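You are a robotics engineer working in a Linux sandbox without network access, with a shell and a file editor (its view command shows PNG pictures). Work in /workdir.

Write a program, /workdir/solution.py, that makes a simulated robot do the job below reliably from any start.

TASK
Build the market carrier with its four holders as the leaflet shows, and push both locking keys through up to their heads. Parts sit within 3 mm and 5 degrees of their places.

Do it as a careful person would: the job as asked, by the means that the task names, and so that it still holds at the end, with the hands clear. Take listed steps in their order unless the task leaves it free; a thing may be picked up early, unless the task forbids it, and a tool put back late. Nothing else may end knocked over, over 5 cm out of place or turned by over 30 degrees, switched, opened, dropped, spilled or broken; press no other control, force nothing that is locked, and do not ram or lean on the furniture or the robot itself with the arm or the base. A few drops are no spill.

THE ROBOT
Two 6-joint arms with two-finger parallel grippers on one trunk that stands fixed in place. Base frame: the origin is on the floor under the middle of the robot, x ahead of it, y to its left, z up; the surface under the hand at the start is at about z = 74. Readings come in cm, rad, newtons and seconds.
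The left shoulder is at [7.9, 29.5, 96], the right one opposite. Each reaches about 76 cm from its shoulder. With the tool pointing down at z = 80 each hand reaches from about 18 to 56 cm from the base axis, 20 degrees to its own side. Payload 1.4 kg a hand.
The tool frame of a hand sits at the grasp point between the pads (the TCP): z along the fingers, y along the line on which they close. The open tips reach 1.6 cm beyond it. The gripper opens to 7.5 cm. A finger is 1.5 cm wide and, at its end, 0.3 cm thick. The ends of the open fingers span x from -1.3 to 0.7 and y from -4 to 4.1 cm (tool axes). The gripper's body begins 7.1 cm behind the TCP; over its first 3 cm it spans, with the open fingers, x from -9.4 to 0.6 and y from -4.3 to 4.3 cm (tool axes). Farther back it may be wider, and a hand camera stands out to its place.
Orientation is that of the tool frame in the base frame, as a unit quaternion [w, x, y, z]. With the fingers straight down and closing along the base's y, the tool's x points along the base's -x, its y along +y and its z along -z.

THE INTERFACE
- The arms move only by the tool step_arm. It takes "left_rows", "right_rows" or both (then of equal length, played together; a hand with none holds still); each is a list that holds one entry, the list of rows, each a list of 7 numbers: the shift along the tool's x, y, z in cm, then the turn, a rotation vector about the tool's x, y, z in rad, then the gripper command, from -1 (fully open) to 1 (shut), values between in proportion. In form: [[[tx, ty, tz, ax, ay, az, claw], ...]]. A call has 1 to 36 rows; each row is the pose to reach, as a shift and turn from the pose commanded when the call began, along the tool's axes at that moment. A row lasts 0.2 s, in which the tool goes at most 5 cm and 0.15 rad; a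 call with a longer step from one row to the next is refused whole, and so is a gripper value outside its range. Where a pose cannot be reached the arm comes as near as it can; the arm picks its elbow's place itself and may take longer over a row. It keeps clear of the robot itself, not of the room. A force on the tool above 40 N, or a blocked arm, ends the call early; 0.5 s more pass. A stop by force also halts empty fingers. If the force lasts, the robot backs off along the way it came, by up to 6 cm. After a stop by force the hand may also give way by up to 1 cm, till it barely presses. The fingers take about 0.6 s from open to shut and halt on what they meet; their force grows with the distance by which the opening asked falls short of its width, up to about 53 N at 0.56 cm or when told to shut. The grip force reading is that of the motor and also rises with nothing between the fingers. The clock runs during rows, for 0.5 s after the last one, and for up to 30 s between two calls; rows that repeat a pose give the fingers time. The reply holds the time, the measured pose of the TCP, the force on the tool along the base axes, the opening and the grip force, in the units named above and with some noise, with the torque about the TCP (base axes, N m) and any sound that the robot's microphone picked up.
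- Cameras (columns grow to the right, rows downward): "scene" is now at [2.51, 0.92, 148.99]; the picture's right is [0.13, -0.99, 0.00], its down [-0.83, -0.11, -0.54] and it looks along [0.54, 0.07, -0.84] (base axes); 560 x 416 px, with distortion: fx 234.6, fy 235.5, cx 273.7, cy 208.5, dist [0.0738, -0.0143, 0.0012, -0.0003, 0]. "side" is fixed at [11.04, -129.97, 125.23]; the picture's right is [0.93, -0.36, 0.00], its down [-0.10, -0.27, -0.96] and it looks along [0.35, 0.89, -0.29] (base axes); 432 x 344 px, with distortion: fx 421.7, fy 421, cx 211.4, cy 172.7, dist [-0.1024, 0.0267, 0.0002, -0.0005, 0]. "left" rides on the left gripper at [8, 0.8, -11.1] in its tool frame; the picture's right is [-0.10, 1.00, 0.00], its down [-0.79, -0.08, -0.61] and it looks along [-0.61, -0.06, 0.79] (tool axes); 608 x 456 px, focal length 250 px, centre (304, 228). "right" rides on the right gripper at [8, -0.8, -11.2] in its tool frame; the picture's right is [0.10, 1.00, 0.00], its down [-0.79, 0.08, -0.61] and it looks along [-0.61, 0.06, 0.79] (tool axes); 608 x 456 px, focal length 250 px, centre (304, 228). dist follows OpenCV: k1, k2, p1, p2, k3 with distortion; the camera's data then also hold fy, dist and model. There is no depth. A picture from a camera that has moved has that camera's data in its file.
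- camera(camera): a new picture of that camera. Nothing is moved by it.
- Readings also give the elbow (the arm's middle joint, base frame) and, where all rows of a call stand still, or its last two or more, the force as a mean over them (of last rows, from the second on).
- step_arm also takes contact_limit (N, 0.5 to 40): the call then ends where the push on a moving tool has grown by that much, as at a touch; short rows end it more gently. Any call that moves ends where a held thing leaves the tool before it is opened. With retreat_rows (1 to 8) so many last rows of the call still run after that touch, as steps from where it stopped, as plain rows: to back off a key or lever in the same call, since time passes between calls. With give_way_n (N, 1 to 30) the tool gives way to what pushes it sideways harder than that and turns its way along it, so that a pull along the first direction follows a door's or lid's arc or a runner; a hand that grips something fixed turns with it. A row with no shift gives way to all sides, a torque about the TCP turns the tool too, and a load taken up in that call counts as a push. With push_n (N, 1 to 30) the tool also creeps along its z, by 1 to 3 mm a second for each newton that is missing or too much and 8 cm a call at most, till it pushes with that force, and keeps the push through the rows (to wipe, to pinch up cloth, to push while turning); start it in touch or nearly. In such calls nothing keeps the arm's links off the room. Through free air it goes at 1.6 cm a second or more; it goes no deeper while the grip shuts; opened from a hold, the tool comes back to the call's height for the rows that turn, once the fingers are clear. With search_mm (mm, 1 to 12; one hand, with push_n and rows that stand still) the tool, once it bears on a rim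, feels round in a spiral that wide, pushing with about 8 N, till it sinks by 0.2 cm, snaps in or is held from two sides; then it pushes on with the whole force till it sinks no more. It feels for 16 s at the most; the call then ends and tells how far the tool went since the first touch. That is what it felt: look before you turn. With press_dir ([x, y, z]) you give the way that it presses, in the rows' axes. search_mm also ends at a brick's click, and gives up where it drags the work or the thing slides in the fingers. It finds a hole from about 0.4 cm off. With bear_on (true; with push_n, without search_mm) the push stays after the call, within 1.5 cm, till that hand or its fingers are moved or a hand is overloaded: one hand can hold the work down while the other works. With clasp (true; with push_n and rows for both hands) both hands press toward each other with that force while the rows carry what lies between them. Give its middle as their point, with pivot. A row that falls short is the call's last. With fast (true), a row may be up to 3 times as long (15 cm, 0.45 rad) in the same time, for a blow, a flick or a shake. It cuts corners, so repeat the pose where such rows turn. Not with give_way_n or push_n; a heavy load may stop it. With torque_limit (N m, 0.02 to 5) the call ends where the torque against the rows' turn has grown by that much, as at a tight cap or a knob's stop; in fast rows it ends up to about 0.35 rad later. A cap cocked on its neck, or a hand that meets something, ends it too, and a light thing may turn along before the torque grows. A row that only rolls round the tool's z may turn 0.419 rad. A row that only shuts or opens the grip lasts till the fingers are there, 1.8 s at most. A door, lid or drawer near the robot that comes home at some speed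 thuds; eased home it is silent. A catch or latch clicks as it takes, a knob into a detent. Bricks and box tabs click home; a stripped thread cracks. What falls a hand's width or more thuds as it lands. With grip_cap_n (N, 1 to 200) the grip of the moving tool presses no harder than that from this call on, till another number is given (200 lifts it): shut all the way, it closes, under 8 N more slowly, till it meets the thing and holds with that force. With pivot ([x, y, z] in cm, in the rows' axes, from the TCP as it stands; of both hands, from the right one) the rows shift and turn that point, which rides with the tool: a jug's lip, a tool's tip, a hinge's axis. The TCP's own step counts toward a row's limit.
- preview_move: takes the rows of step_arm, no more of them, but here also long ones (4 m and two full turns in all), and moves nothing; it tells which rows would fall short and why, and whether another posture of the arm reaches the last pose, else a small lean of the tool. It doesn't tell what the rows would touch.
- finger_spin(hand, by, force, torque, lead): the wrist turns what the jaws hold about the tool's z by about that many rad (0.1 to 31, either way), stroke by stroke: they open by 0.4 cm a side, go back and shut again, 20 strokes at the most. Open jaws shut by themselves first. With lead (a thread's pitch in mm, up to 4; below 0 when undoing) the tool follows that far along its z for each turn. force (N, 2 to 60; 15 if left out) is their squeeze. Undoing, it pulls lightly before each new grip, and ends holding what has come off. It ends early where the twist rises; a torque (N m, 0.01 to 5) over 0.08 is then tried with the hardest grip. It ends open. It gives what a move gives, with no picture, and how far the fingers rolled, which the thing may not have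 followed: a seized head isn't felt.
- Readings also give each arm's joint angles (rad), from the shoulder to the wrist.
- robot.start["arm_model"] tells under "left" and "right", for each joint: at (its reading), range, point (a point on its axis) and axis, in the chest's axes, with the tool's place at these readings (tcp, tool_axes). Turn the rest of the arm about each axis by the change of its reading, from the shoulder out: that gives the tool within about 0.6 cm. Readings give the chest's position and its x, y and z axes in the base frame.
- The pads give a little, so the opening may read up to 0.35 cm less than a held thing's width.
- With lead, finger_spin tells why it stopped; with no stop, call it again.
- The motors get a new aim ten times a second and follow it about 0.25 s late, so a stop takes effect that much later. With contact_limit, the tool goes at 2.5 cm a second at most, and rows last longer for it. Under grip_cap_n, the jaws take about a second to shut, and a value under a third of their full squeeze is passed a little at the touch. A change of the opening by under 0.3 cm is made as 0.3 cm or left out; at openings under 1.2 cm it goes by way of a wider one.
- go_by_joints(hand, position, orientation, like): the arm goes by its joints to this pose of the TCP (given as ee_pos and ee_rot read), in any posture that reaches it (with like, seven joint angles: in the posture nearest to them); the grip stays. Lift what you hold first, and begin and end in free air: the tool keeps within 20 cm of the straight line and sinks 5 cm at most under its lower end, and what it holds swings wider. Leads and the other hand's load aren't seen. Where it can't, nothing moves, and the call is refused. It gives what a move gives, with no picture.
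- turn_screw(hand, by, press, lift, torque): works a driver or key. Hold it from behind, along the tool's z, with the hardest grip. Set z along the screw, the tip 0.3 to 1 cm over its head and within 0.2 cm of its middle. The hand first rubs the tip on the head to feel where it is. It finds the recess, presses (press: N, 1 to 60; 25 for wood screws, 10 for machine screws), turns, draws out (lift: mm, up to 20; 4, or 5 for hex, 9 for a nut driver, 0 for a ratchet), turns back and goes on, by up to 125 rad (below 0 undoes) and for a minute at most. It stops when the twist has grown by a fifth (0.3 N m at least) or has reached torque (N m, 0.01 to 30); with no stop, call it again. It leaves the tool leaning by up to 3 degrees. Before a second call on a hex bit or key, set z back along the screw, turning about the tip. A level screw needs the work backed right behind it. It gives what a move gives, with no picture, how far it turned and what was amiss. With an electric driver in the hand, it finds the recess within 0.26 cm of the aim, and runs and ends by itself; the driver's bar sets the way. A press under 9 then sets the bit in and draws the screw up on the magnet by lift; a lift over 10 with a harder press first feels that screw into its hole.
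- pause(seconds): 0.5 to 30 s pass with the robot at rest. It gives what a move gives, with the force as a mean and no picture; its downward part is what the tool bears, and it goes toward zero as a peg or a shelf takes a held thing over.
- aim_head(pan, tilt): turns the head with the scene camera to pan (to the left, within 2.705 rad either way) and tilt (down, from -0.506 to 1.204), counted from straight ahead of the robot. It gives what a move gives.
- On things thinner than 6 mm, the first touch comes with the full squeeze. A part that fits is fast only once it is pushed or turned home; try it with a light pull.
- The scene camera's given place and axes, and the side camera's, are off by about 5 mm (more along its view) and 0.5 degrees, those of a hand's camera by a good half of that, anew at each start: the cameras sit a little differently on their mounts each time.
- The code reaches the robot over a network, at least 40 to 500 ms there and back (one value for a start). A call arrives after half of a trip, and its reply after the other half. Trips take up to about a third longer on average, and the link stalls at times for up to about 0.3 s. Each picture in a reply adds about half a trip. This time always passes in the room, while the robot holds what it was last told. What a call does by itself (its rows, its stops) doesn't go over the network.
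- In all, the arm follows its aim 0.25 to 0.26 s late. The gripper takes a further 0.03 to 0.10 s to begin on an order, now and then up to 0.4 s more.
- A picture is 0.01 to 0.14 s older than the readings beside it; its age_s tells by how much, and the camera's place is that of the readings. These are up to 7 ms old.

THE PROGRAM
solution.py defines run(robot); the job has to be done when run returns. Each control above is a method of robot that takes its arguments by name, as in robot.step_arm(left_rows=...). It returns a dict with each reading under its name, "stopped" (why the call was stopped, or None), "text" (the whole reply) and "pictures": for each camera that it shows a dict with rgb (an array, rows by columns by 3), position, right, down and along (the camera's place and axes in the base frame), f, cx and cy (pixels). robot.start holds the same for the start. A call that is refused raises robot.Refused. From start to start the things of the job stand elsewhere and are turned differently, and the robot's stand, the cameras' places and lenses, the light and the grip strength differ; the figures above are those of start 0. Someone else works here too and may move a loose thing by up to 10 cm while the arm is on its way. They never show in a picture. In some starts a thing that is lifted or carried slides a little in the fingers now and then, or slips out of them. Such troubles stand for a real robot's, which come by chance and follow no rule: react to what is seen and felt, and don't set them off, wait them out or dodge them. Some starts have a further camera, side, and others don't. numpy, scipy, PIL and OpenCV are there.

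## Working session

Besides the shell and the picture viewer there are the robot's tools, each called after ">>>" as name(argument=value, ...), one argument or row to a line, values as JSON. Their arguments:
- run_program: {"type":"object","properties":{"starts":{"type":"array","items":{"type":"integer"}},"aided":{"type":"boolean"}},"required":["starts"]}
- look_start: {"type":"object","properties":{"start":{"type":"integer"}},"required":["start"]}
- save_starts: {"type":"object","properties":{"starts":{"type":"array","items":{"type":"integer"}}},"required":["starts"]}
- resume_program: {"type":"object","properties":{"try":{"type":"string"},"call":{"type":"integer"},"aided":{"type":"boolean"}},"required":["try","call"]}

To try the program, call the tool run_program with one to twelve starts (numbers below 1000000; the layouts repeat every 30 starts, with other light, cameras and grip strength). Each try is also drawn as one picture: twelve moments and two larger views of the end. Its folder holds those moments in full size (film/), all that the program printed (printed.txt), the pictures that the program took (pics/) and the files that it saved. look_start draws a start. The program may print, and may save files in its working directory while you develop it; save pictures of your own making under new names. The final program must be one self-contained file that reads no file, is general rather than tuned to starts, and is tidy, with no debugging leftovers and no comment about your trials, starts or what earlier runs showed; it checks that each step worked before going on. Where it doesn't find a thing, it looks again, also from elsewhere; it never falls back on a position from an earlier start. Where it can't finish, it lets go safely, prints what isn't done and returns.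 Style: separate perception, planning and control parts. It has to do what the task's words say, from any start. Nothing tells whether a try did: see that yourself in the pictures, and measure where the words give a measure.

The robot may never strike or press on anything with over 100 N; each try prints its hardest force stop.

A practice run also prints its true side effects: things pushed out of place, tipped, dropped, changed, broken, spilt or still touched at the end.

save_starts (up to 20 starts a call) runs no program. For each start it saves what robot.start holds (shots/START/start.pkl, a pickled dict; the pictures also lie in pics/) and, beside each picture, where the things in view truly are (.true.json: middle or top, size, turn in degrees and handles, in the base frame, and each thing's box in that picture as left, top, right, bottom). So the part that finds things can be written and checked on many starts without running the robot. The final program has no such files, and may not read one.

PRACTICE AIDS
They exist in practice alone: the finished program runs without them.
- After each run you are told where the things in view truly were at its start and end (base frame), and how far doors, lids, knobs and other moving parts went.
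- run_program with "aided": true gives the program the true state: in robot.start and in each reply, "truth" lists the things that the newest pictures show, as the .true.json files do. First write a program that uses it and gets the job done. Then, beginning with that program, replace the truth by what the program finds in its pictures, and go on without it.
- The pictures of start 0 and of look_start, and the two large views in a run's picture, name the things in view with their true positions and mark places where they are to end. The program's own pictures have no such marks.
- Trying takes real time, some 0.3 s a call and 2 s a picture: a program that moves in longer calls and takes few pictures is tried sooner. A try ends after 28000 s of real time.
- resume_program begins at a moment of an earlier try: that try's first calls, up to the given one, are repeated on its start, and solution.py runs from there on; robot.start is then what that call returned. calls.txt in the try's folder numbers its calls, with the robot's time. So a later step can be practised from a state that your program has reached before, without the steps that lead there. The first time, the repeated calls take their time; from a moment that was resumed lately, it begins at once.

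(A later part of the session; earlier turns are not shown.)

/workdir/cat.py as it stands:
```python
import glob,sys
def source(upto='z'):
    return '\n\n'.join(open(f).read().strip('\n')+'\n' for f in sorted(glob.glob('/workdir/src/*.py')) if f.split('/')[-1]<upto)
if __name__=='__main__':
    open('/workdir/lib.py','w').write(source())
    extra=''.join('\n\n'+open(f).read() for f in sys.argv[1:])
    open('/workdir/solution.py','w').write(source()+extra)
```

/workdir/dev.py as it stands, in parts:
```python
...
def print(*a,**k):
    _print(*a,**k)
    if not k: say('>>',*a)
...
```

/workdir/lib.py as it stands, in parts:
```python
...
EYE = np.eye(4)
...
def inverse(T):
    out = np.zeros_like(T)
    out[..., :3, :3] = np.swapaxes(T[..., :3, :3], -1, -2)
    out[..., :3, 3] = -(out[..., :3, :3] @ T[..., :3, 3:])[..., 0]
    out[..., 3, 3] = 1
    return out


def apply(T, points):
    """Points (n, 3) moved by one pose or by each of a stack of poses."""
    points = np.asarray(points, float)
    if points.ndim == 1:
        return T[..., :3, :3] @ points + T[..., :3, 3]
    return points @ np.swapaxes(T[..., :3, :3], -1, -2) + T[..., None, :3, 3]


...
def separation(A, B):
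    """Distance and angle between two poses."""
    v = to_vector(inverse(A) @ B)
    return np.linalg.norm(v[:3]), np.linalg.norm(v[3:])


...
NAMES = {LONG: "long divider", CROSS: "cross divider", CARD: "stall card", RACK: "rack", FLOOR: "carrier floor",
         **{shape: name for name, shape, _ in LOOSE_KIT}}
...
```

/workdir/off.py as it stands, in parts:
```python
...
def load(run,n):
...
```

```bash
cd /workdir && ls runs/042_start1008 | grep -v "^s0\|^s1"; ls runs/042_start1008/film; cat dev.py | head -70; cat src/e1b_seats.py
```

```text
calls.txt
film
film.png
log.pkl
o002.jpg
o004.jpg
o006.jpg
o007.jpg
o009.jpg
o011.jpg
o013.jpg
o015.jpg
o017.jpg
o018.jpg
o020.jpg
o022.jpg
o024.jpg
o026.jpg
o028.jpg
o030.jpg
o032.jpg
o034.jpg
o035.jpg
o037.jpg
o039.jpg
o040.jpg
o041.jpg
o042.jpg
o043.jpg
o044.jpg
o045.jpg
o046.jpg
o048.jpg
o050.jpg
o052.jpg
o053.jpg
o055.jpg
o057.jpg
o058.jpg
o059.jpg
o060.jpg
o061.jpg
o062.jpg
o063.jpg
o064.jpg
o066.jpg
o068.jpg
o070.jpg
o071.jpg
o073.jpg
o075.jpg
o077.jpg
o079.jpg
o081.jpg
o082.jpg
o084.jpg
o086.jpg
o087.jpg
o088.jpg
o089.jpg
o090.jpg
o091.jpg
o092.jpg
o093.jpg
o095.jpg
o097.jpg
o099.jpg
o100.jpg
o102.jpg
o104.jpg
o106.jpg
o108.jpg
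o110.jpg
o111.jpg
o113.jpg
o115.jpg
o117.jpg
o119.jpg
o121.jpg
o122.jpg
o124.jpg
o126.jpg
o127.jpg
o128.jpg
o129.jpg
o130.jpg
o131.jpg
o132.jpg
o133.jpg
o135.jpg
o137.jpg
o139.jpg
o140.jpg
o142.jpg
o144.jpg
o145.jpg
o146.jpg
o147.jpg
o148.jpg
o149.jpg
o150.jpg
o151.jpg
o152.jpg
o153.jpg
o155.jpg
o157.jpg
o159.jpg
o160.jpg
o162.jpg
o164.jpg
o165.jpg
o166.jpg
o167.jpg
o168.jpg
o169.jpg
o170.jpg
o171.jpg
o173.jpg
o175.jpg
o177.jpg
o178.jpg
o180.jpg
o182.jpg
o183.jpg
o184.jpg
o185.jpg
o186.jpg
o187.jpg
o188.jpg
o189.jpg
o191.jpg
o193.jpg
o195.jpg
o196.jpg
o198.jpg
o200.jpg
o201.jpg
o202.jpg
o203.jpg
o204.jpg
o205.jpg
o206.jpg
o207.jpg
o208.jpg
o209.jpg
o211.jpg
o213.jpg
o215.jpg
o216.jpg
o218.jpg
o220.jpg
o221.jpg
o222.jpg
o223.jpg
o224.jpg
o225.jpg
o226.jpg
o227.jpg
o229.jpg
o231.jpg
o232.jpg
o234.jpg
o235.jpg
o236.jpg
o237.jpg
o238.jpg
o239.jpg
o240.jpg
o241.jpg
o244.jpg
o246.jpg
o248.jpg
o249.jpg
o251.jpg
o253.jpg
o254.jpg
o255.jpg
o256.jpg
o257.jpg
o258.jpg
o259.jpg
o260.jpg
o262.jpg
o264.jpg
o266.jpg
o267.jpg
o269.jpg
o271.jpg
o272.jpg
o273.jpg
o274.jpg
o275.jpg
o276.jpg
o277.jpg
o278.jpg
o280.jpg
o282.jpg
o284.jpg
o285.jpg
o287.jpg
o289.jpg
o290.jpg
o291.jpg
o292.jpg
o293.jpg
o294.jpg
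o295.jpg
o296.jpg
o298.jpg
o300.jpg
o302.jpg
o303.jpg
o305.jpg
o307.jpg
o308.jpg
o309.jpg
o310.jpg
o311.jpg
o312.jpg
o313.jpg
o314.jpg
o315.jpg
o316.jpg
o318.jpg
o320.jpg
o322.jpg
o323.jpg
o325.jpg
o327.jpg
o328.jpg
o329.jpg
o330.jpg
o331.jpg
o332.jpg
o333.jpg
o334.jpg
o336.jpg
o338.jpg
o340.jpg
o341.jpg
o343.jpg
o345.jpg
o346.jpg
o347.jpg
o348.jpg
o349.jpg
o350.jpg
o351.jpg
o352.jpg
o353.jpg
o354.jpg
o356.jpg
o358.jpg
o360.jpg
o361.jpg
o363.jpg
o365.jpg
o366.jpg
o367.jpg
o368.jpg
o369.jpg
o370.jpg
o371.jpg
o372.jpg
o374.jpg
o376.jpg
o378.jpg
o380.jpg
o382.jpg
o384.jpg
o385.jpg
o387.jpg
o389.jpg
o391.jpg
o393.jpg
o395.jpg
o396.jpg
o398.jpg
o400.jpg
o401.jpg
o402.jpg
o403.jpg
o404.jpg
o405.jpg
o406.jpg
o407.jpg
o409.jpg
o411.jpg
o413.jpg
o415.jpg
o417.jpg
o419.jpg
o420.jpg
o422.jpg
o424.jpg
o425.jpg
o426.jpg
o427.jpg
o428.jpg
o429.jpg
o430.jpg
o431.jpg
o432.jpg
o433.jpg
o434.jpg
o435.jpg
o437.jpg
o439.jpg
o441.jpg
o442.jpg
o443.jpg
o444.jpg
o445.jpg
o446.jpg
o447.jpg
o448.jpg
o450.jpg
o452.jpg
o454.jpg
o455.jpg
o456.jpg
o457.jpg
o458.jpg
o459.jpg
o460.jpg
o461.jpg
pics
printed.txt
solution.py
trace.txt
00_0s.png
01_728s.png
02_1103s.png
03_1249s.png
04_1376s.png
05_1466s.png
06_1559s.png
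07_1591s.png
08_1645s.png
09_1685s.png
10_1862s.png
11_1953s.png
import pickle,time,traceback,os,base64,zlib
np.set_printoptions(suppress=True,linewidth=200,precision=2)
LOG=[]; NP=[0]; CUR={}
class Spy:
    def __init__(s,r): s.r=r; s.start=r.start; s.Refused=r.Refused; s.truth=r.start.get('truth'); s.t=0; s.n=0
    def __getattr__(s,k):
        def f(**kw):
            rep=getattr(s.r,k)(**kw); s.n+=1
            if rep.get('truth'): s.truth=rep['truth']
            s.t=rep.get('t',s.t)
            if k=='go_by_joints': say('  AIM #%d'%s.n,kw['hand'],np.round(kw['position'],0))
            if k in('step_arm','go_by_joints'):
                extra={a:b for a,b in rep.items() if not a.startswith(('left_','right_','chest','head')) and 'allow a turn' not in a and 'stops so far' not in a and a not in('t','text','pictures','truth','stopped')}
                if extra or rep['stopped']: say('    !',s.n,rep['stopped'],extra)
            return rep
        return f
def say(*a):
    with open('trace.txt','a') as f: print(*a,file=f)
def overlay(sc,pic,name):
    s=2; im=cv2.resize(pic.rgb[:,:,::-1],None,fx=s,fy=s,interpolation=cv2.INTER_CUBIC); im=np.uint8(255*(im/255)**.75); scr=sc.screens(pic)
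    for t in sc.known():
        si=sc.sight(pic,t,scr)
        for u in si.traced(EYE)[0]: cv2.circle(im,tuple(np.int32(((u+.5)*s-.5)*16)),14,(0,255,0) if t in pic.fits else (255,0,255),-1,cv2.LINE_AA,4)
    cv2.imwrite(name,im,[cv2.IMWRITE_JPEG_QUALITY,80])
def hook(cls,name,before=None,after=None):
    f=getattr(cls,name)
    def g(s,*a,**k):
        if before: before(s,*a,**k)
        r=f(s,*a,**k)
        if after: after(s,r,*a,**k)
        return r
    setattr(cls,name,g)
def fmt(T):
    v=to_vector(T); return '[%.1f %.1f %.1f|%.1f %.1f %.1f]'%(*v[:3]*10,*np.degrees(v[3:]))
def state(x,tag,force=False):
    if 'seat' not in CUR: return say('    %s #%d'%(tag,x.rig.robot.n))
    h,seat=CUR['hold'],CUR['seat']; arm=x.arms[h.hand]
    if not h.thing.known: return
    say('    %s #%d'%(tag,x.rig.robot.n),fmt(x.offset(h.thing,seat)),'sway%s'%((x.seat_pose(seat)-x.planned_pose(seat))[:3,3]@x.planned_pose(seat)[:3,:3]*10).round(1) if seat.bearers else '','F%s'%arm.force.round() if force else '')
def a_look(x,pic,cam):
    if x.planner.unexplored: return
    NP[0]+=1
    if cam!='scene' or pic.misses: overlay(x.scene,pic,'o%03d.jpg'%NP[0])
    pass; th=x.scene.held('left') or x.scene.held('right') or (CUR['hold'].thing if 'hold' in CUR else None)
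    g=lambda t:'%d/%d'%(pic.fits[t].hits,pic.fits[t].count) if t in pic.fits else 'MISS' if t in pic.misses else '-'
    state(x,'o%d%s %s fl %s'%(NP[0],cam[0],g(th) if th else '',g(x.floor))+''.join(' !'+t.name.split()[-1][:3]+'*'*int(t.missed) for t in pic.misses))
def b_reach(x,hold):
    CUR.pop('seat',None); CUR['hold']=hold; T=hold.tool(x.scene.pose(hold.thing))
    say('REACH #%d t%.0f'%(x.rig.robot.n,x.rig.robot.t),hold.thing.name,T[:3,3].round(1),hold.hand,'c%.2f w%.1f'%(hold.cost,hold.width),apply(hold.grasp,PAD_MIDDLE).round(1),'z',T[:3,2].round(1))
def a_reach(x,r,hold): say('    at',fmt(shift(*-PAD_MIDDLE)@inverse(hold.tool(x.scene.pose(hold.thing)))@x.arms[hold.hand].tool()@shift(*PAD_MIDDLE)))
def a_pick(x,r,hold,*a): say('    held',fmt(inverse(shift(*PAD_MIDDLE))@hold.thing.local@hold.grasp@shift(*PAD_MIDDLE)),'gap',x.arms[hold.hand].gap)
def b_insert(x,hold,seat): CUR.update(hold=hold,seat=seat,tries=0); say('  INSERT',seat.place[:3,3].round(1),'z',(x.seat_pose(seat)@hold.grasp)[:3,2].round(1))
def truth_of(x,thing):
    m=apply(x.scene.pose(thing),thing.shape.middle); c=[t for t in x.rig.robot.truth or [] if np.linalg.norm(m-t['centre'])<2.5 and t['name'].split()[-1]==thing.name.split()[-1]]
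    return (c[0]['centre'],c[0]['yaw'],c[0]['tilt'],c[0]['foot_top_z']) if c else ()
def a_insert(x,r,hold,seat): say('  DONE',hold.thing.name,'tries',CUR['tries'],'short %.2f'%seat.short,*truth_of(x,hold.thing)); CUR.pop('seat')
def b_go_in(x,*a): CUR['tries']+=1; say('   try',CUR['tries'])
def a_play(arm,r,*a,**k): LOG.append((arm.rig.robot.n,arm.hand,arm.command,arm.q,arm.way,arm.force,arm.gap,getattr(arm.rig.scene.held(arm.hand),'name',None)))
def snap(x):
    sc=x.scene; ix=lambda t:t if t is None or t in SIDE else sc.things.index(t)
    return dict(arms={h:dict({k:v for k,v in vars(a).items() if k not in('rig','friction')},fr=vars(a.friction)) for h,a in x.arms.items()},
        models={h:(m.nominal_seat,m.errors) for h,m in sc.arms.items()},head=sc.head,cov=sc.covariance,things=[(ix(t.parent),t.local) for t in sc.things],
        table=x.stock.table,leaflet=x.stock.leaflet,seats=[(ix(s.thing),s.short) for s in x.seats],n=x.rig.robot.n)
def save(x):
    if x.hold is None and x.seats and x.rig.robot.n!=CUR.get('saved'): CUR['saved']=x.rig.robot.n; pickle.dump(snap(x),open('s%04d.pkl'%x.rig.robot.n,'wb'))
def restore(robot,d):
    spy=Spy(robot); spy.start=dict(robot.start,pictures={h:robot.camera(camera=h)['pictures'][h] for h in SIDE}); spy.n=d['n']+2
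    if 'left_ee_pos' not in spy.start: spy.start.update({k:v for k,v in robot.pause(seconds=.5).items() if k!='pictures'}); spy.n+=1
    x=Builder(spy); sc=x.scene; th=lambda i:i if i is None or i in SIDE else sc.things[i]
    for h,a in x.arms.items():
# ======================================================================================
# Planning: the leaflet's steps, and each part's way into its seat
# ======================================================================================

HOME_SLACK = 0.22
SQUEEZE_WIDTH = 3.35


@dataclasses.dataclass
class Stop:
    """A pose on a part's way into its seat, the force with which it bears there, and its point that does.

    Where a slack is given, the part is looked at and may be no farther short of the pose than that.
    """

    pose: np.ndarray
    force: tuple = (0, 0, 0)
    point: tuple = (0, 0, 0)
    slack: float = 0.0


def sampled(stops, step=0.2):
    """Poses, forces and points a row apart along the stops."""
    poses, forces, points = [], [], []
    for a, b in zip(stops, stops[1:]):
        distance, angle = separation(a.pose, b.pose)
        count = int(max(distance / step, 15 * angle / step, np.linalg.norm(np.subtract(b.force, a.force)) / 1.2)) + 1
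        poses += list(blend(a.pose, b.pose, np.arange(1, count + 1) / count))
        forces += list(np.linspace(a.force, b.force, count + 1)[1:])
        points += list(np.linspace(a.point, b.point, count + 1)[1:])
    return np.array(poses), np.array(forces), np.array(points)


class Seat:
    """A part's place in the floor's frame. Its ways in are given in the frame of that place.

    The part engages over the depth. From the approach it goes to the first stop of a way, where it is
    lined up by sight, and then along the way to its last pose. A turn counts there like a shift at the lever's end.
    A seat on other parts, its bearers, sways with them. Thing is the part in it, and short how far from home.
    """

    HOVER, inward, last = 0.4, -UP, EYE

    def __init__(self, shape, place, depth, approach, lever=3.0, bearers=()):
        self.shape, self.place, self.depth, self.lever, self.bearers = shape, place, depth, lever, bearers
        self.approach = shift(*approach)
        self.mouth = shift(*-self.inward * (depth + self.HOVER))
        self.thing, self.short, self.touch_ups = None, 0.0, 0

    def ways(self):
        return [[Stop(self.mouth), Stop(EYE), Stop(EYE, 4 * self.inward, slack=HOME_SLACK)]]


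class Tenons(Seat):
    """The bar's seat. It goes down only once both tenons have entered."""

    def ways(self):
        return [[Stop(self.mouth), Stop(shift(z=self.depth - 1.1), self.inward, slack=0.6), Stop(EYE),
                 Stop(EYE, 4 * self.inward, slack=0.45)]]


class Keyhole(Seat):
    """A key's seat. The uprights yield to a push, so this way only starts the key in its hole."""

    inward, last = X_AXIS, shift(-1.2, 0, 0.03)

    def ways(self):
        tip = (self.depth, 0, 0.4)
        return [[Stop(shift(z=0.12) @ self.mouth, point=tip), Stop(shift(-2.3, 0, 0.08), point=tip),
                 Stop(self.last, (2, 0, -0.5), tip, slack=1.48)]]


class Socket(Seat):
    """A close fit with sharp edges, for a peg of these half sizes.

    The peg dips one corner into the hole, slides till that corner meets the walls, and is set upright.
    Where the walls yield, it slides on by their give.
    """

    def __init__(self, shape, place, depth, approach, half, tilts, insets, pushes, corners=CORNERS, give=(0.1, 0.1), **others):
        super().__init__(shape, place, depth, approach, **others)
        self.half, self.tilts, self.insets = np.array(half), np.radians(tilts), np.array(insets)
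        self.pushes, self.corners, self.give = np.array(pushes), np.array(corners), np.array(give)

    def way(self, signs):
        corner = np.r_[self.half * signs, 0]
        low = self.depth - ((2 * self.half - self.insets) * np.sin(self.tilts)).min() - 0.15

        def stop(share, aside, height, push, down, slack=0.0):
            about_y, about_x = share * self.tilts * signs
            lean = shift(*corner + (*aside * signs, height)) @ turn(1, about_y) @ turn(0, -about_x) @ shift(*-corner)
            return Stop(lean, (*push * self.pushes * signs, -down), share * corner, slack)

        return [stop(1, -self.insets, self.depth + self.HOVER, 0, 0), stop(1, -self.insets, low, 0, 0),
                stop(1, -self.insets, low, 0, 2), stop(1, self.give, low - 0.1, 1, 2),
                stop(0.5, self.give, low / 2 - 0.1, 1, 2), stop(0, self.give, 0, 0.7, 3), stop(0, 0, 0, 0, 5, HOME_SLACK)]

    def ways(self):
        return [self.way(signs) for signs in self.corners]


BAR_LEVEL = 19.58
BAR_TOP = BAR_LEVEL + 1.6
CARRIER_BULK = [span(-10.5, 10.5, -9.1, 9.1, 0, 17.6), span(-14.3, 14.3, -2.3, 2.3, 0, 23.3), *FLOOR.boxes]

# Spreads by which the parts of the handle may have swayed after a touch.
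SWAY = {UPRIGHT: np.array([0.01, 0.01, 0.01, 0.006, 0.027, 0.004]), BAR: np.array([0.55, 0.12, 0.03, 0.006, 0.003, 0.006]),
        KEY: np.array([0.55, 0.12, 0.03, 0.006, 0.006, 0.01]), CARD: np.array([0.55, 0.06, 0.03, 0.05, 0.003, 0.006])}


def leaflet_seats(far):
    """The seats in the leaflet's order; far is the side of the floor's y that lies away from the robot."""
    quarters = [(i, j * far) for j in (1, -1) for i in (-1, 1)]
    ends = [EYE, HALF_TURN]
    blocks = [Socket(BLOCK, shift(i * SEAT_U, j * SEAT_V, 0.8), 1.0, (0, 0, 3), (1.5, 1.5), (6, 6), (0.4, 0.4), (2, 2))
              for i, j in quarters]
    dividers = [Socket(LONG, shift(0, k * far * GROOVE_V, 1.0), 0.8, (0, 0, 4.5), (10.6, 0.375), (3.5, 12), (0.4, 0.33),
                       (3, 1.5), lever=8) for k in (1, 0, -1)]
    cross = Seat(CROSS, turn(2, np.pi / 2, (0, 0, FLOOR_TOP)), 4.0, (0, 0, 6), lever=8)
    holders = [Seat(HOLDER, shift(i * SEAT_U, j * SEAT_V, FLOOR_TOP), 2.2, (i * 0.7, j * 0.7, 6)) for i, j in quarters]
    uprights = [Socket(UPRIGHT, end @ shift(MORTISE_U, 0, 0.58), 1.22, (1.8, 0, 3), (0.7, 1.5), (8, 5), (0.4, 0.4), (2, 2),
                       [(1, -1), (1, 1)]) for end in ends]
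    bar = Tenons(BAR, shift(z=BAR_LEVEL), 3.7, (0, 0, 6), lever=10, bearers=uprights)
    keys = [Keyhole(KEY, end @ shift(MORTISE_U - 0.7, 0, BAR_TOP + 0.03), 2.85, (-4.5, 0, 2), bearers=[upright])
            for end, upright in zip(ends, uprights)]
    card = Socket(CARD, ends[int(far < 0)] @ shift(z=BAR_TOP - 1), 1.0, (0, 0, 3), (3.0, 0.1), (10, 20),
                  (0.35, 0.17), (1.2, 1.2), give=(1.0, 0.8), bearers=[bar])
    return [*blocks, *dividers, cross, *holders, *uprights, bar, *keys, card]
```

```bash
cd /workdir && cat src/g2_fitting.py; grep -n "def holder_half" -A32 src/c1_kit.py
```

```text
# ======================================================================================
# The job: fitting a part into its seat
# ======================================================================================

SEATED = np.array([0.04, 0.04, 0.03, 0.008, 0.008, 0.008])


class Fitter(Handler):
    seats = ()

    def planned_pose(self, seat):
        return self.scene.pose(self.floor) @ seat.place

    def seat_pose(self, seat):
        """The seat as it has swayed with its bearers."""
        T, sways = self.planned_pose(seat), []
        for bearer in seat.bearers:
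            planned = self.planned_pose(bearer)
            point = np.clip(apply(inverse(planned), T[:3, 3]), bearer.shape.low, bearer.shape.high)
            sways.append(apply(self.scene.pose(bearer.thing), point) - apply(planned, point))
        return shift(*np.mean(sways, 0)) @ T if sways else T

    def expect_sway(self):
        """The handle yields to the lightest touch, and stands up again by itself."""
        for seat in self.seats:
            if seat.thing and seat.shape in SWAY:
                T = self.planned_pose(seat) @ shift(*-seat.inward * seat.short)
                self.scene.put(seat.thing, self.floor, T, SWAY[seat.shape], T)

    def offset(self, thing, seat):
        return inverse(self.seat_pose(seat)) @ self.scene.pose(thing)

    def short_of(self, thing, seat, goal=EYE):
        """How far the thing's outermost corner is short of a pose in its seat; infinite where it is beside that."""
        offset, corners = self.offset(thing, seat), cuboid(*np.c_[thing.shape.low, thing.shape.high][:2], [0])
        if np.linalg.norm(np.cross(offset[:3, 3] - goal[:3, 3], seat.inward)) > 0.5:
            return np.inf
        return ((apply(goal, corners) - apply(offset, corners)) @ seat.inward).max()

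    def astray(self, seat):
        """Whether the seat's part is shifted or turned by more than its play there allows."""
        offset = inverse(self.planned_pose(seat)) @ self.scene.pose(seat.thing)
        off = np.linalg.norm(apply(offset, seat.shape.middle) - seat.shape.middle)
        return off > (0.27 if seat.shape in SWAY else 0.36) or separation(EYE, offset)[1] > (0.04 if seat.shape is CARD else 0.075)

    def post_lookout(self, hold, T, others):
        """Bring the free hand's camera to where it sees the held thing at T. Returns the camera that now does."""
        hand = OTHER[hold.hand]
        self.arms[hand].opening = 0
        for q in self.planner.lookouts(hold, T, others)[:3]:
            with contextlib.suppress(Trouble):
                self.go(hand, q)
                return hand
        return "scene"

    def line_up(self, hold, seat, stop, lookout):
        """Bring the held thing to the start of its way in, by sight."""
        thing, arm = hold.thing, self.arms[hold.hand]
        arm.glide(self.tool_for(thing, self.seat_pose(seat) @ stop.pose))
        arm.keep_aim()
        for _ in range(3):
            self.watch(hold, lookout)
            goal, before = self.seat_pose(seat) @ stop.pose, arm.q
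            arm.settle(self.tool_for(thing, goal), apply(goal, stop.point), lever=seat.lever)
            if travel(before, arm.q) < 1.0:
                break

    def work_in(self, hold, seat, stops, lookout):
        """Take the held thing along the stops. Returns whether it got to the last."""
        poses, forces, points = sampled(stops)
        T = self.seat_pose(seat)
        self.arms[hold.hand].bear(self.tool_for(hold.thing, T @ poses), [apply(T @ P, p) for P, p in zip(poses, points)],
                                  forces @ T[:3, :3].T)
        self.scene.loosen(self.floor, lying(0.05, 0.004))
        self.scene.loosen(hold.thing, SLIP, self.scene.pads(hold.hand))
        self.expect_sway()
        self.watch(hold, lookout)
        return self.short_of(hold.thing, seat, stops[-1].pose) < stops[-1].slack

    def wiggle(self, hold, seat, lookout):
        """Press the thing in while a sideways push goes round and round, ever stronger."""
        here = self.offset(hold.thing, seat)
        stops = [Stop(here)]
        for angle in np.arange(16) * np.pi / 3:
            aside = np.array([np.cos(angle), np.sin(angle), 0]) * min(1.0, 0.4 + angle / 12)
            stops.append(Stop(shift(*0.25 * aside - 0.1 * UP) @ blend(here, shift(z=here[2, 3]), 0.7), 2.5 * aside - 3 * UP))
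        return self.work_in(hold, seat, stops + [Stop(EYE, -5 * UP, slack=min(0.45, 0.4 * seat.depth))], lookout)

    def go_in(self, hold, seat, way, lookout):
        self.line_up(hold, seat, way[0], lookout)
        checks = [0] + [i for i, stop in enumerate(way) if stop.slack]
        if all(self.work_in(hold, seat, way[first:last + 1], lookout) for first, last in zip(checks, checks[1:])):
            return True
        return not seat.bearers and any(self.wiggle(hold, seat, lookout) for _ in range(2))

    def draw_out(self, hold, seat):
        """Take the held thing straight back till it is clear of the seat, however that has swayed."""
        thing, arm, T = hold.thing, self.arms[hold.hand], self.planned_pose(seat)
        arm.relax()
        inward, here = T[:3, :3] @ seat.inward, self.scene.pose(thing)
        way = (here[:3, 3] - T[:3, 3]) @ inward + seat.depth + (1.7 if seat.shape is KEY else 1.2)
        arm.glide(self.tool_for(thing, shift(*-inward * way) @ here), step=0.3)
        self.expect_sway()

    def leave_in(self, hold, seat, lookout):
        """Set the handle upright if it has swayed, let go, and see that the thing has stayed."""
        thing, arm = hold.thing, self.arms[hold.hand]
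        short = np.clip(self.short_of(thing, seat), 0, seat.depth)
        short, sinking = (short, 0.0) if seat.shape is KEY else (0.0, short)
        T = self.planned_pose(seat) @ shift(*-seat.inward * short)
        if seat.bearers:
            arm.relax()
            arm.glide(shift(*(T - self.scene.pose(thing))[:2, 3]) @ arm.tool(), step=0.2)
        try:
            self.let_go(hold, self.floor, T, SEATED * max(1, sinking / 0.1))
        finally:
            if self.hold is None:
                seat.thing, seat.short = thing, short
                self.expect_sway()
        self.check(seat, [self.look(camera) for camera in (hold.hand, lookout)])

    def check(self, seat, pictures):
        """Empty the seat again unless the pictures show its part in it."""
        thing = seat.thing
        seen = any(thing in p.fits for p in pictures)
        short = self.short_of(thing, seat) if seen or not any(thing in p.misses for p in pictures) else np.inf
        if short > (seat.depth - 0.13 if seat.shape is KEY else 0.3):
            seat.thing, seat.short = None, 0.0
            if not seen:
                self.find_again(thing)
            raise Trouble(f"the {thing.name} has not stayed in its seat")
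        if seat.shape is KEY:
            seat.short = max(short, 0)

    def insert(self, hold, seat):
        thing, arm = hold.thing, self.arms[hold.hand]
        if not any(self.carry(hold, lambda: self.seat_pose(seat) @ seat.approach) for _ in range(4)):
            raise Trouble("things keep going astray")
        T = self.seat_pose(seat)
        ways = self.planner.ranked_ways(hold, seat, T)
        drawn_off = self.tool_for(thing, T) @ shift(z=-3.5) @ thing.local
        lookout = self.post_lookout(hold, T @ seat.mouth, [drawn_off] + [T @ way[0].pose for way in ways])
        self.watch(hold, lookout)
        for way in itertools.islice(itertools.cycle(ways), 12 if seat.bearers else 6):
            try:
                done = self.go_in(hold, seat, way, lookout)
            except Trouble:
                self.draw_out(hold, seat)
                raise
            if done:
                return self.leave_in(hold, seat, lookout)
            self.draw_out(hold, seat)
        arm.glide(self.tool_for(thing, self.seat_pose(seat) @ seat.approach))
        raise Trouble(f"the {thing.name} won't go into its seat")

    def squeeze_home(self, seat):
        """Press a started key home between two fingers, one on its head and one behind the tenon."""
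        gap, T = opening(SQUEEZE_WIDTH + seat.short, TAKING_PLAY), self.seat_pose(seat)
        hold = self.planner.squeeze(seat.thing, T @ shift(-seat.short / 2), gap)
        self.reach(hold)
        arm = self.arms[hold.hand]
        start = arm.tool()
        try:
            for share in (0.4, 0.7, 1.0):
                arm.opening = gap + share * (SQUEEZE_WIDTH - 0.5 - gap)
                arm.glide(shift(*T[:3, 0] * share * seat.short / 2) @ start, step=0.15)
            arm.set_opening(0)
            seat.short = np.clip(arm.gap + 0.15 - SQUEEZE_WIDTH, 0, seat.short)
        finally:
            self.draw_off(hold, opening(max(arm.gap, SQUEEZE_WIDTH), TAKING_PLAY))
            self.expect_sway()
        self.check(seat, [self.look(hold.hand)])
108:def holder_half(z):
109-    """Outer half length and half width of a holder at this height."""
110-    return np.array([3.53 + 0.081 * z, 3.09 + 0.061 * z])
111-
112-
113-def holder_pieces():
114-    """Four tapering walls, each with a notch in its top and bottom edge."""
115-    wall, top, pieces = 0.71, 15.8, []
116-    for axis, inset, notches in [(1, 0.0, [(1.7, 1.2, 2.95, 0.0), (2.66, 14.5, 4.19, top)]),
117-                                 (0, wall, [(0.9, 1.5, 2.2, 0.0), (1.65, 14.7, 2.98, top)])]:
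118-        def end(z):
119-            return holder_half(z)[1 - axis] - inset, z
120-
121-        outlines = [[(k * end(z)[0], z) for k in (-1, 1) for _, z, _, _ in notches]]
122-        outlines += [[(k * s, z) for s, z in [(s0, z0), end(z0), end(z1), (s1, z1)]]
123-                     for k in (-1, 1) for s0, z0, s1, z1 in notches]
124-        for side, outline in itertools.product((-1, 1), outlines):
125-            corners = np.array([(side * (holder_half(z)[axis] - d), s, z) for s, z in outline for d in (0, wall)])
126-            pieces.append(corners[:, [axis, 1 - axis, 2]])
127-    return pieces
128-
129-
130-def upright_pieces():
131-    tenon = carved((both(0.7), both(1.0), (19.0, 22.38)), [(both(1), both(0.44), both(0.45, 21.1))])
132-    return [cuboid(both(0.7), both(1.5), (0, 1.22)), cuboid(both(0.7), both(2.3), (1.22, 19.0)),
133-            *tenon, frustum((0.7, 1.0), 22.38, (0.5, 0.8), 22.7)]
134-
135-
136-def key_pieces():
137-    return [cuboid((-1.95, 0), both(0.8), (0, 1.8)), cuboid((0, 2.45), both(0.4), (0, 0.8)),
138-            np.vstack([cuboid([2.45], both(0.4), (0, 0.8)), cuboid([2.85], both(0.25), both(0.25, 0.4))])]
139-
140-
```

```bash
cd /workdir && cat > q33.py <<'E'
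from off import *
out={}
for d in sorted(glob.glob('runs/0[34]*')):
    fs=sorted(glob.glob(d+'/s*.pkl'))
    if not fs: continue
    try: x=load(d[5:],int(fs[-1][-8:-4]))
    except Exception as e: continue
    for s in x.seats:
        if s.thing is not None and s.thing.parent is x.floor:
            o=inverse(s.place)@s.thing.local
            out.setdefault(NAMES[s.shape],[]).append((*(apply(o,s.shape.middle)-s.shape.middle)*10,np.degrees(separation(EYE,o)[1]),np.linalg.norm(o[:3,3])*10))
for k,v in out.items():
    v=np.array(v); n=np.linalg.norm(v[:,:3],axis=1)
    print(k,len(v),'off',np.percentile(n,[50,90,99,100]),'xyz sd',v[:,:3].std(0),'ang',np.percentile(v[:,3],[50,90,100]),'foot',np.percentile(v[:,4],[50,90,100]))
E
python3 q33.py
```

```text
seat block 167 off [0.36 0.56 0.66 0.69] xyz sd [0.2  0.19 0.06] ang [0.33 0.59 0.92] foot [0.4  0.64 0.78]
long divider 109 off [0.59 1.24 2.58 7.31] xyz sd [0.59 0.75 0.28] ang [0.48 1.33 4.5 ] foot [0.7  1.43 6.13]
cross divider 34 off [0.76 1.31 1.81 1.85] xyz sd [0.43 0.61 0.34] ang [1.01 1.53 1.91] foot [0.76 1.73 2.23]
holder 124 off [1.19 1.72 2.1  2.14] xyz sd [0.72 0.65 0.19] ang [0.36 0.66 0.87] foot [1.21 1.7  2.08]
upright 48 off [0.35 0.51 0.98 1.12] xyz sd [0.19 0.17 0.04] ang [0.17 0.26 0.58] foot [0.02 0.06 0.96]
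handle bar 23 off [0.85 1.25 1.5  1.56] xyz sd [0.66 0.27 0.12] ang [0.34 0.5  0.54] foot [0.82 1.24 1.57]
locking key 44 off [0.79 1.42 2.84 3.24] xyz sd [0.59 0.53 0.37] ang [0.19 2.92 8.7 ] foot [0.79 1.64 3.24]
stall card 22 off [0.61 2.19 2.87 2.99] xyz sd [0.62 0.85 0.41] ang [0.22 2.27 5.51] foot [0.59 2.03 2.85]
```

```bash
cd /workdir && python3 cat.py dev.py && df -h /workdir | tail -1 && du -sh runs | tail -1
```

```text
/dev/vda        252G   14G   68G  17% /
12G	runs
```

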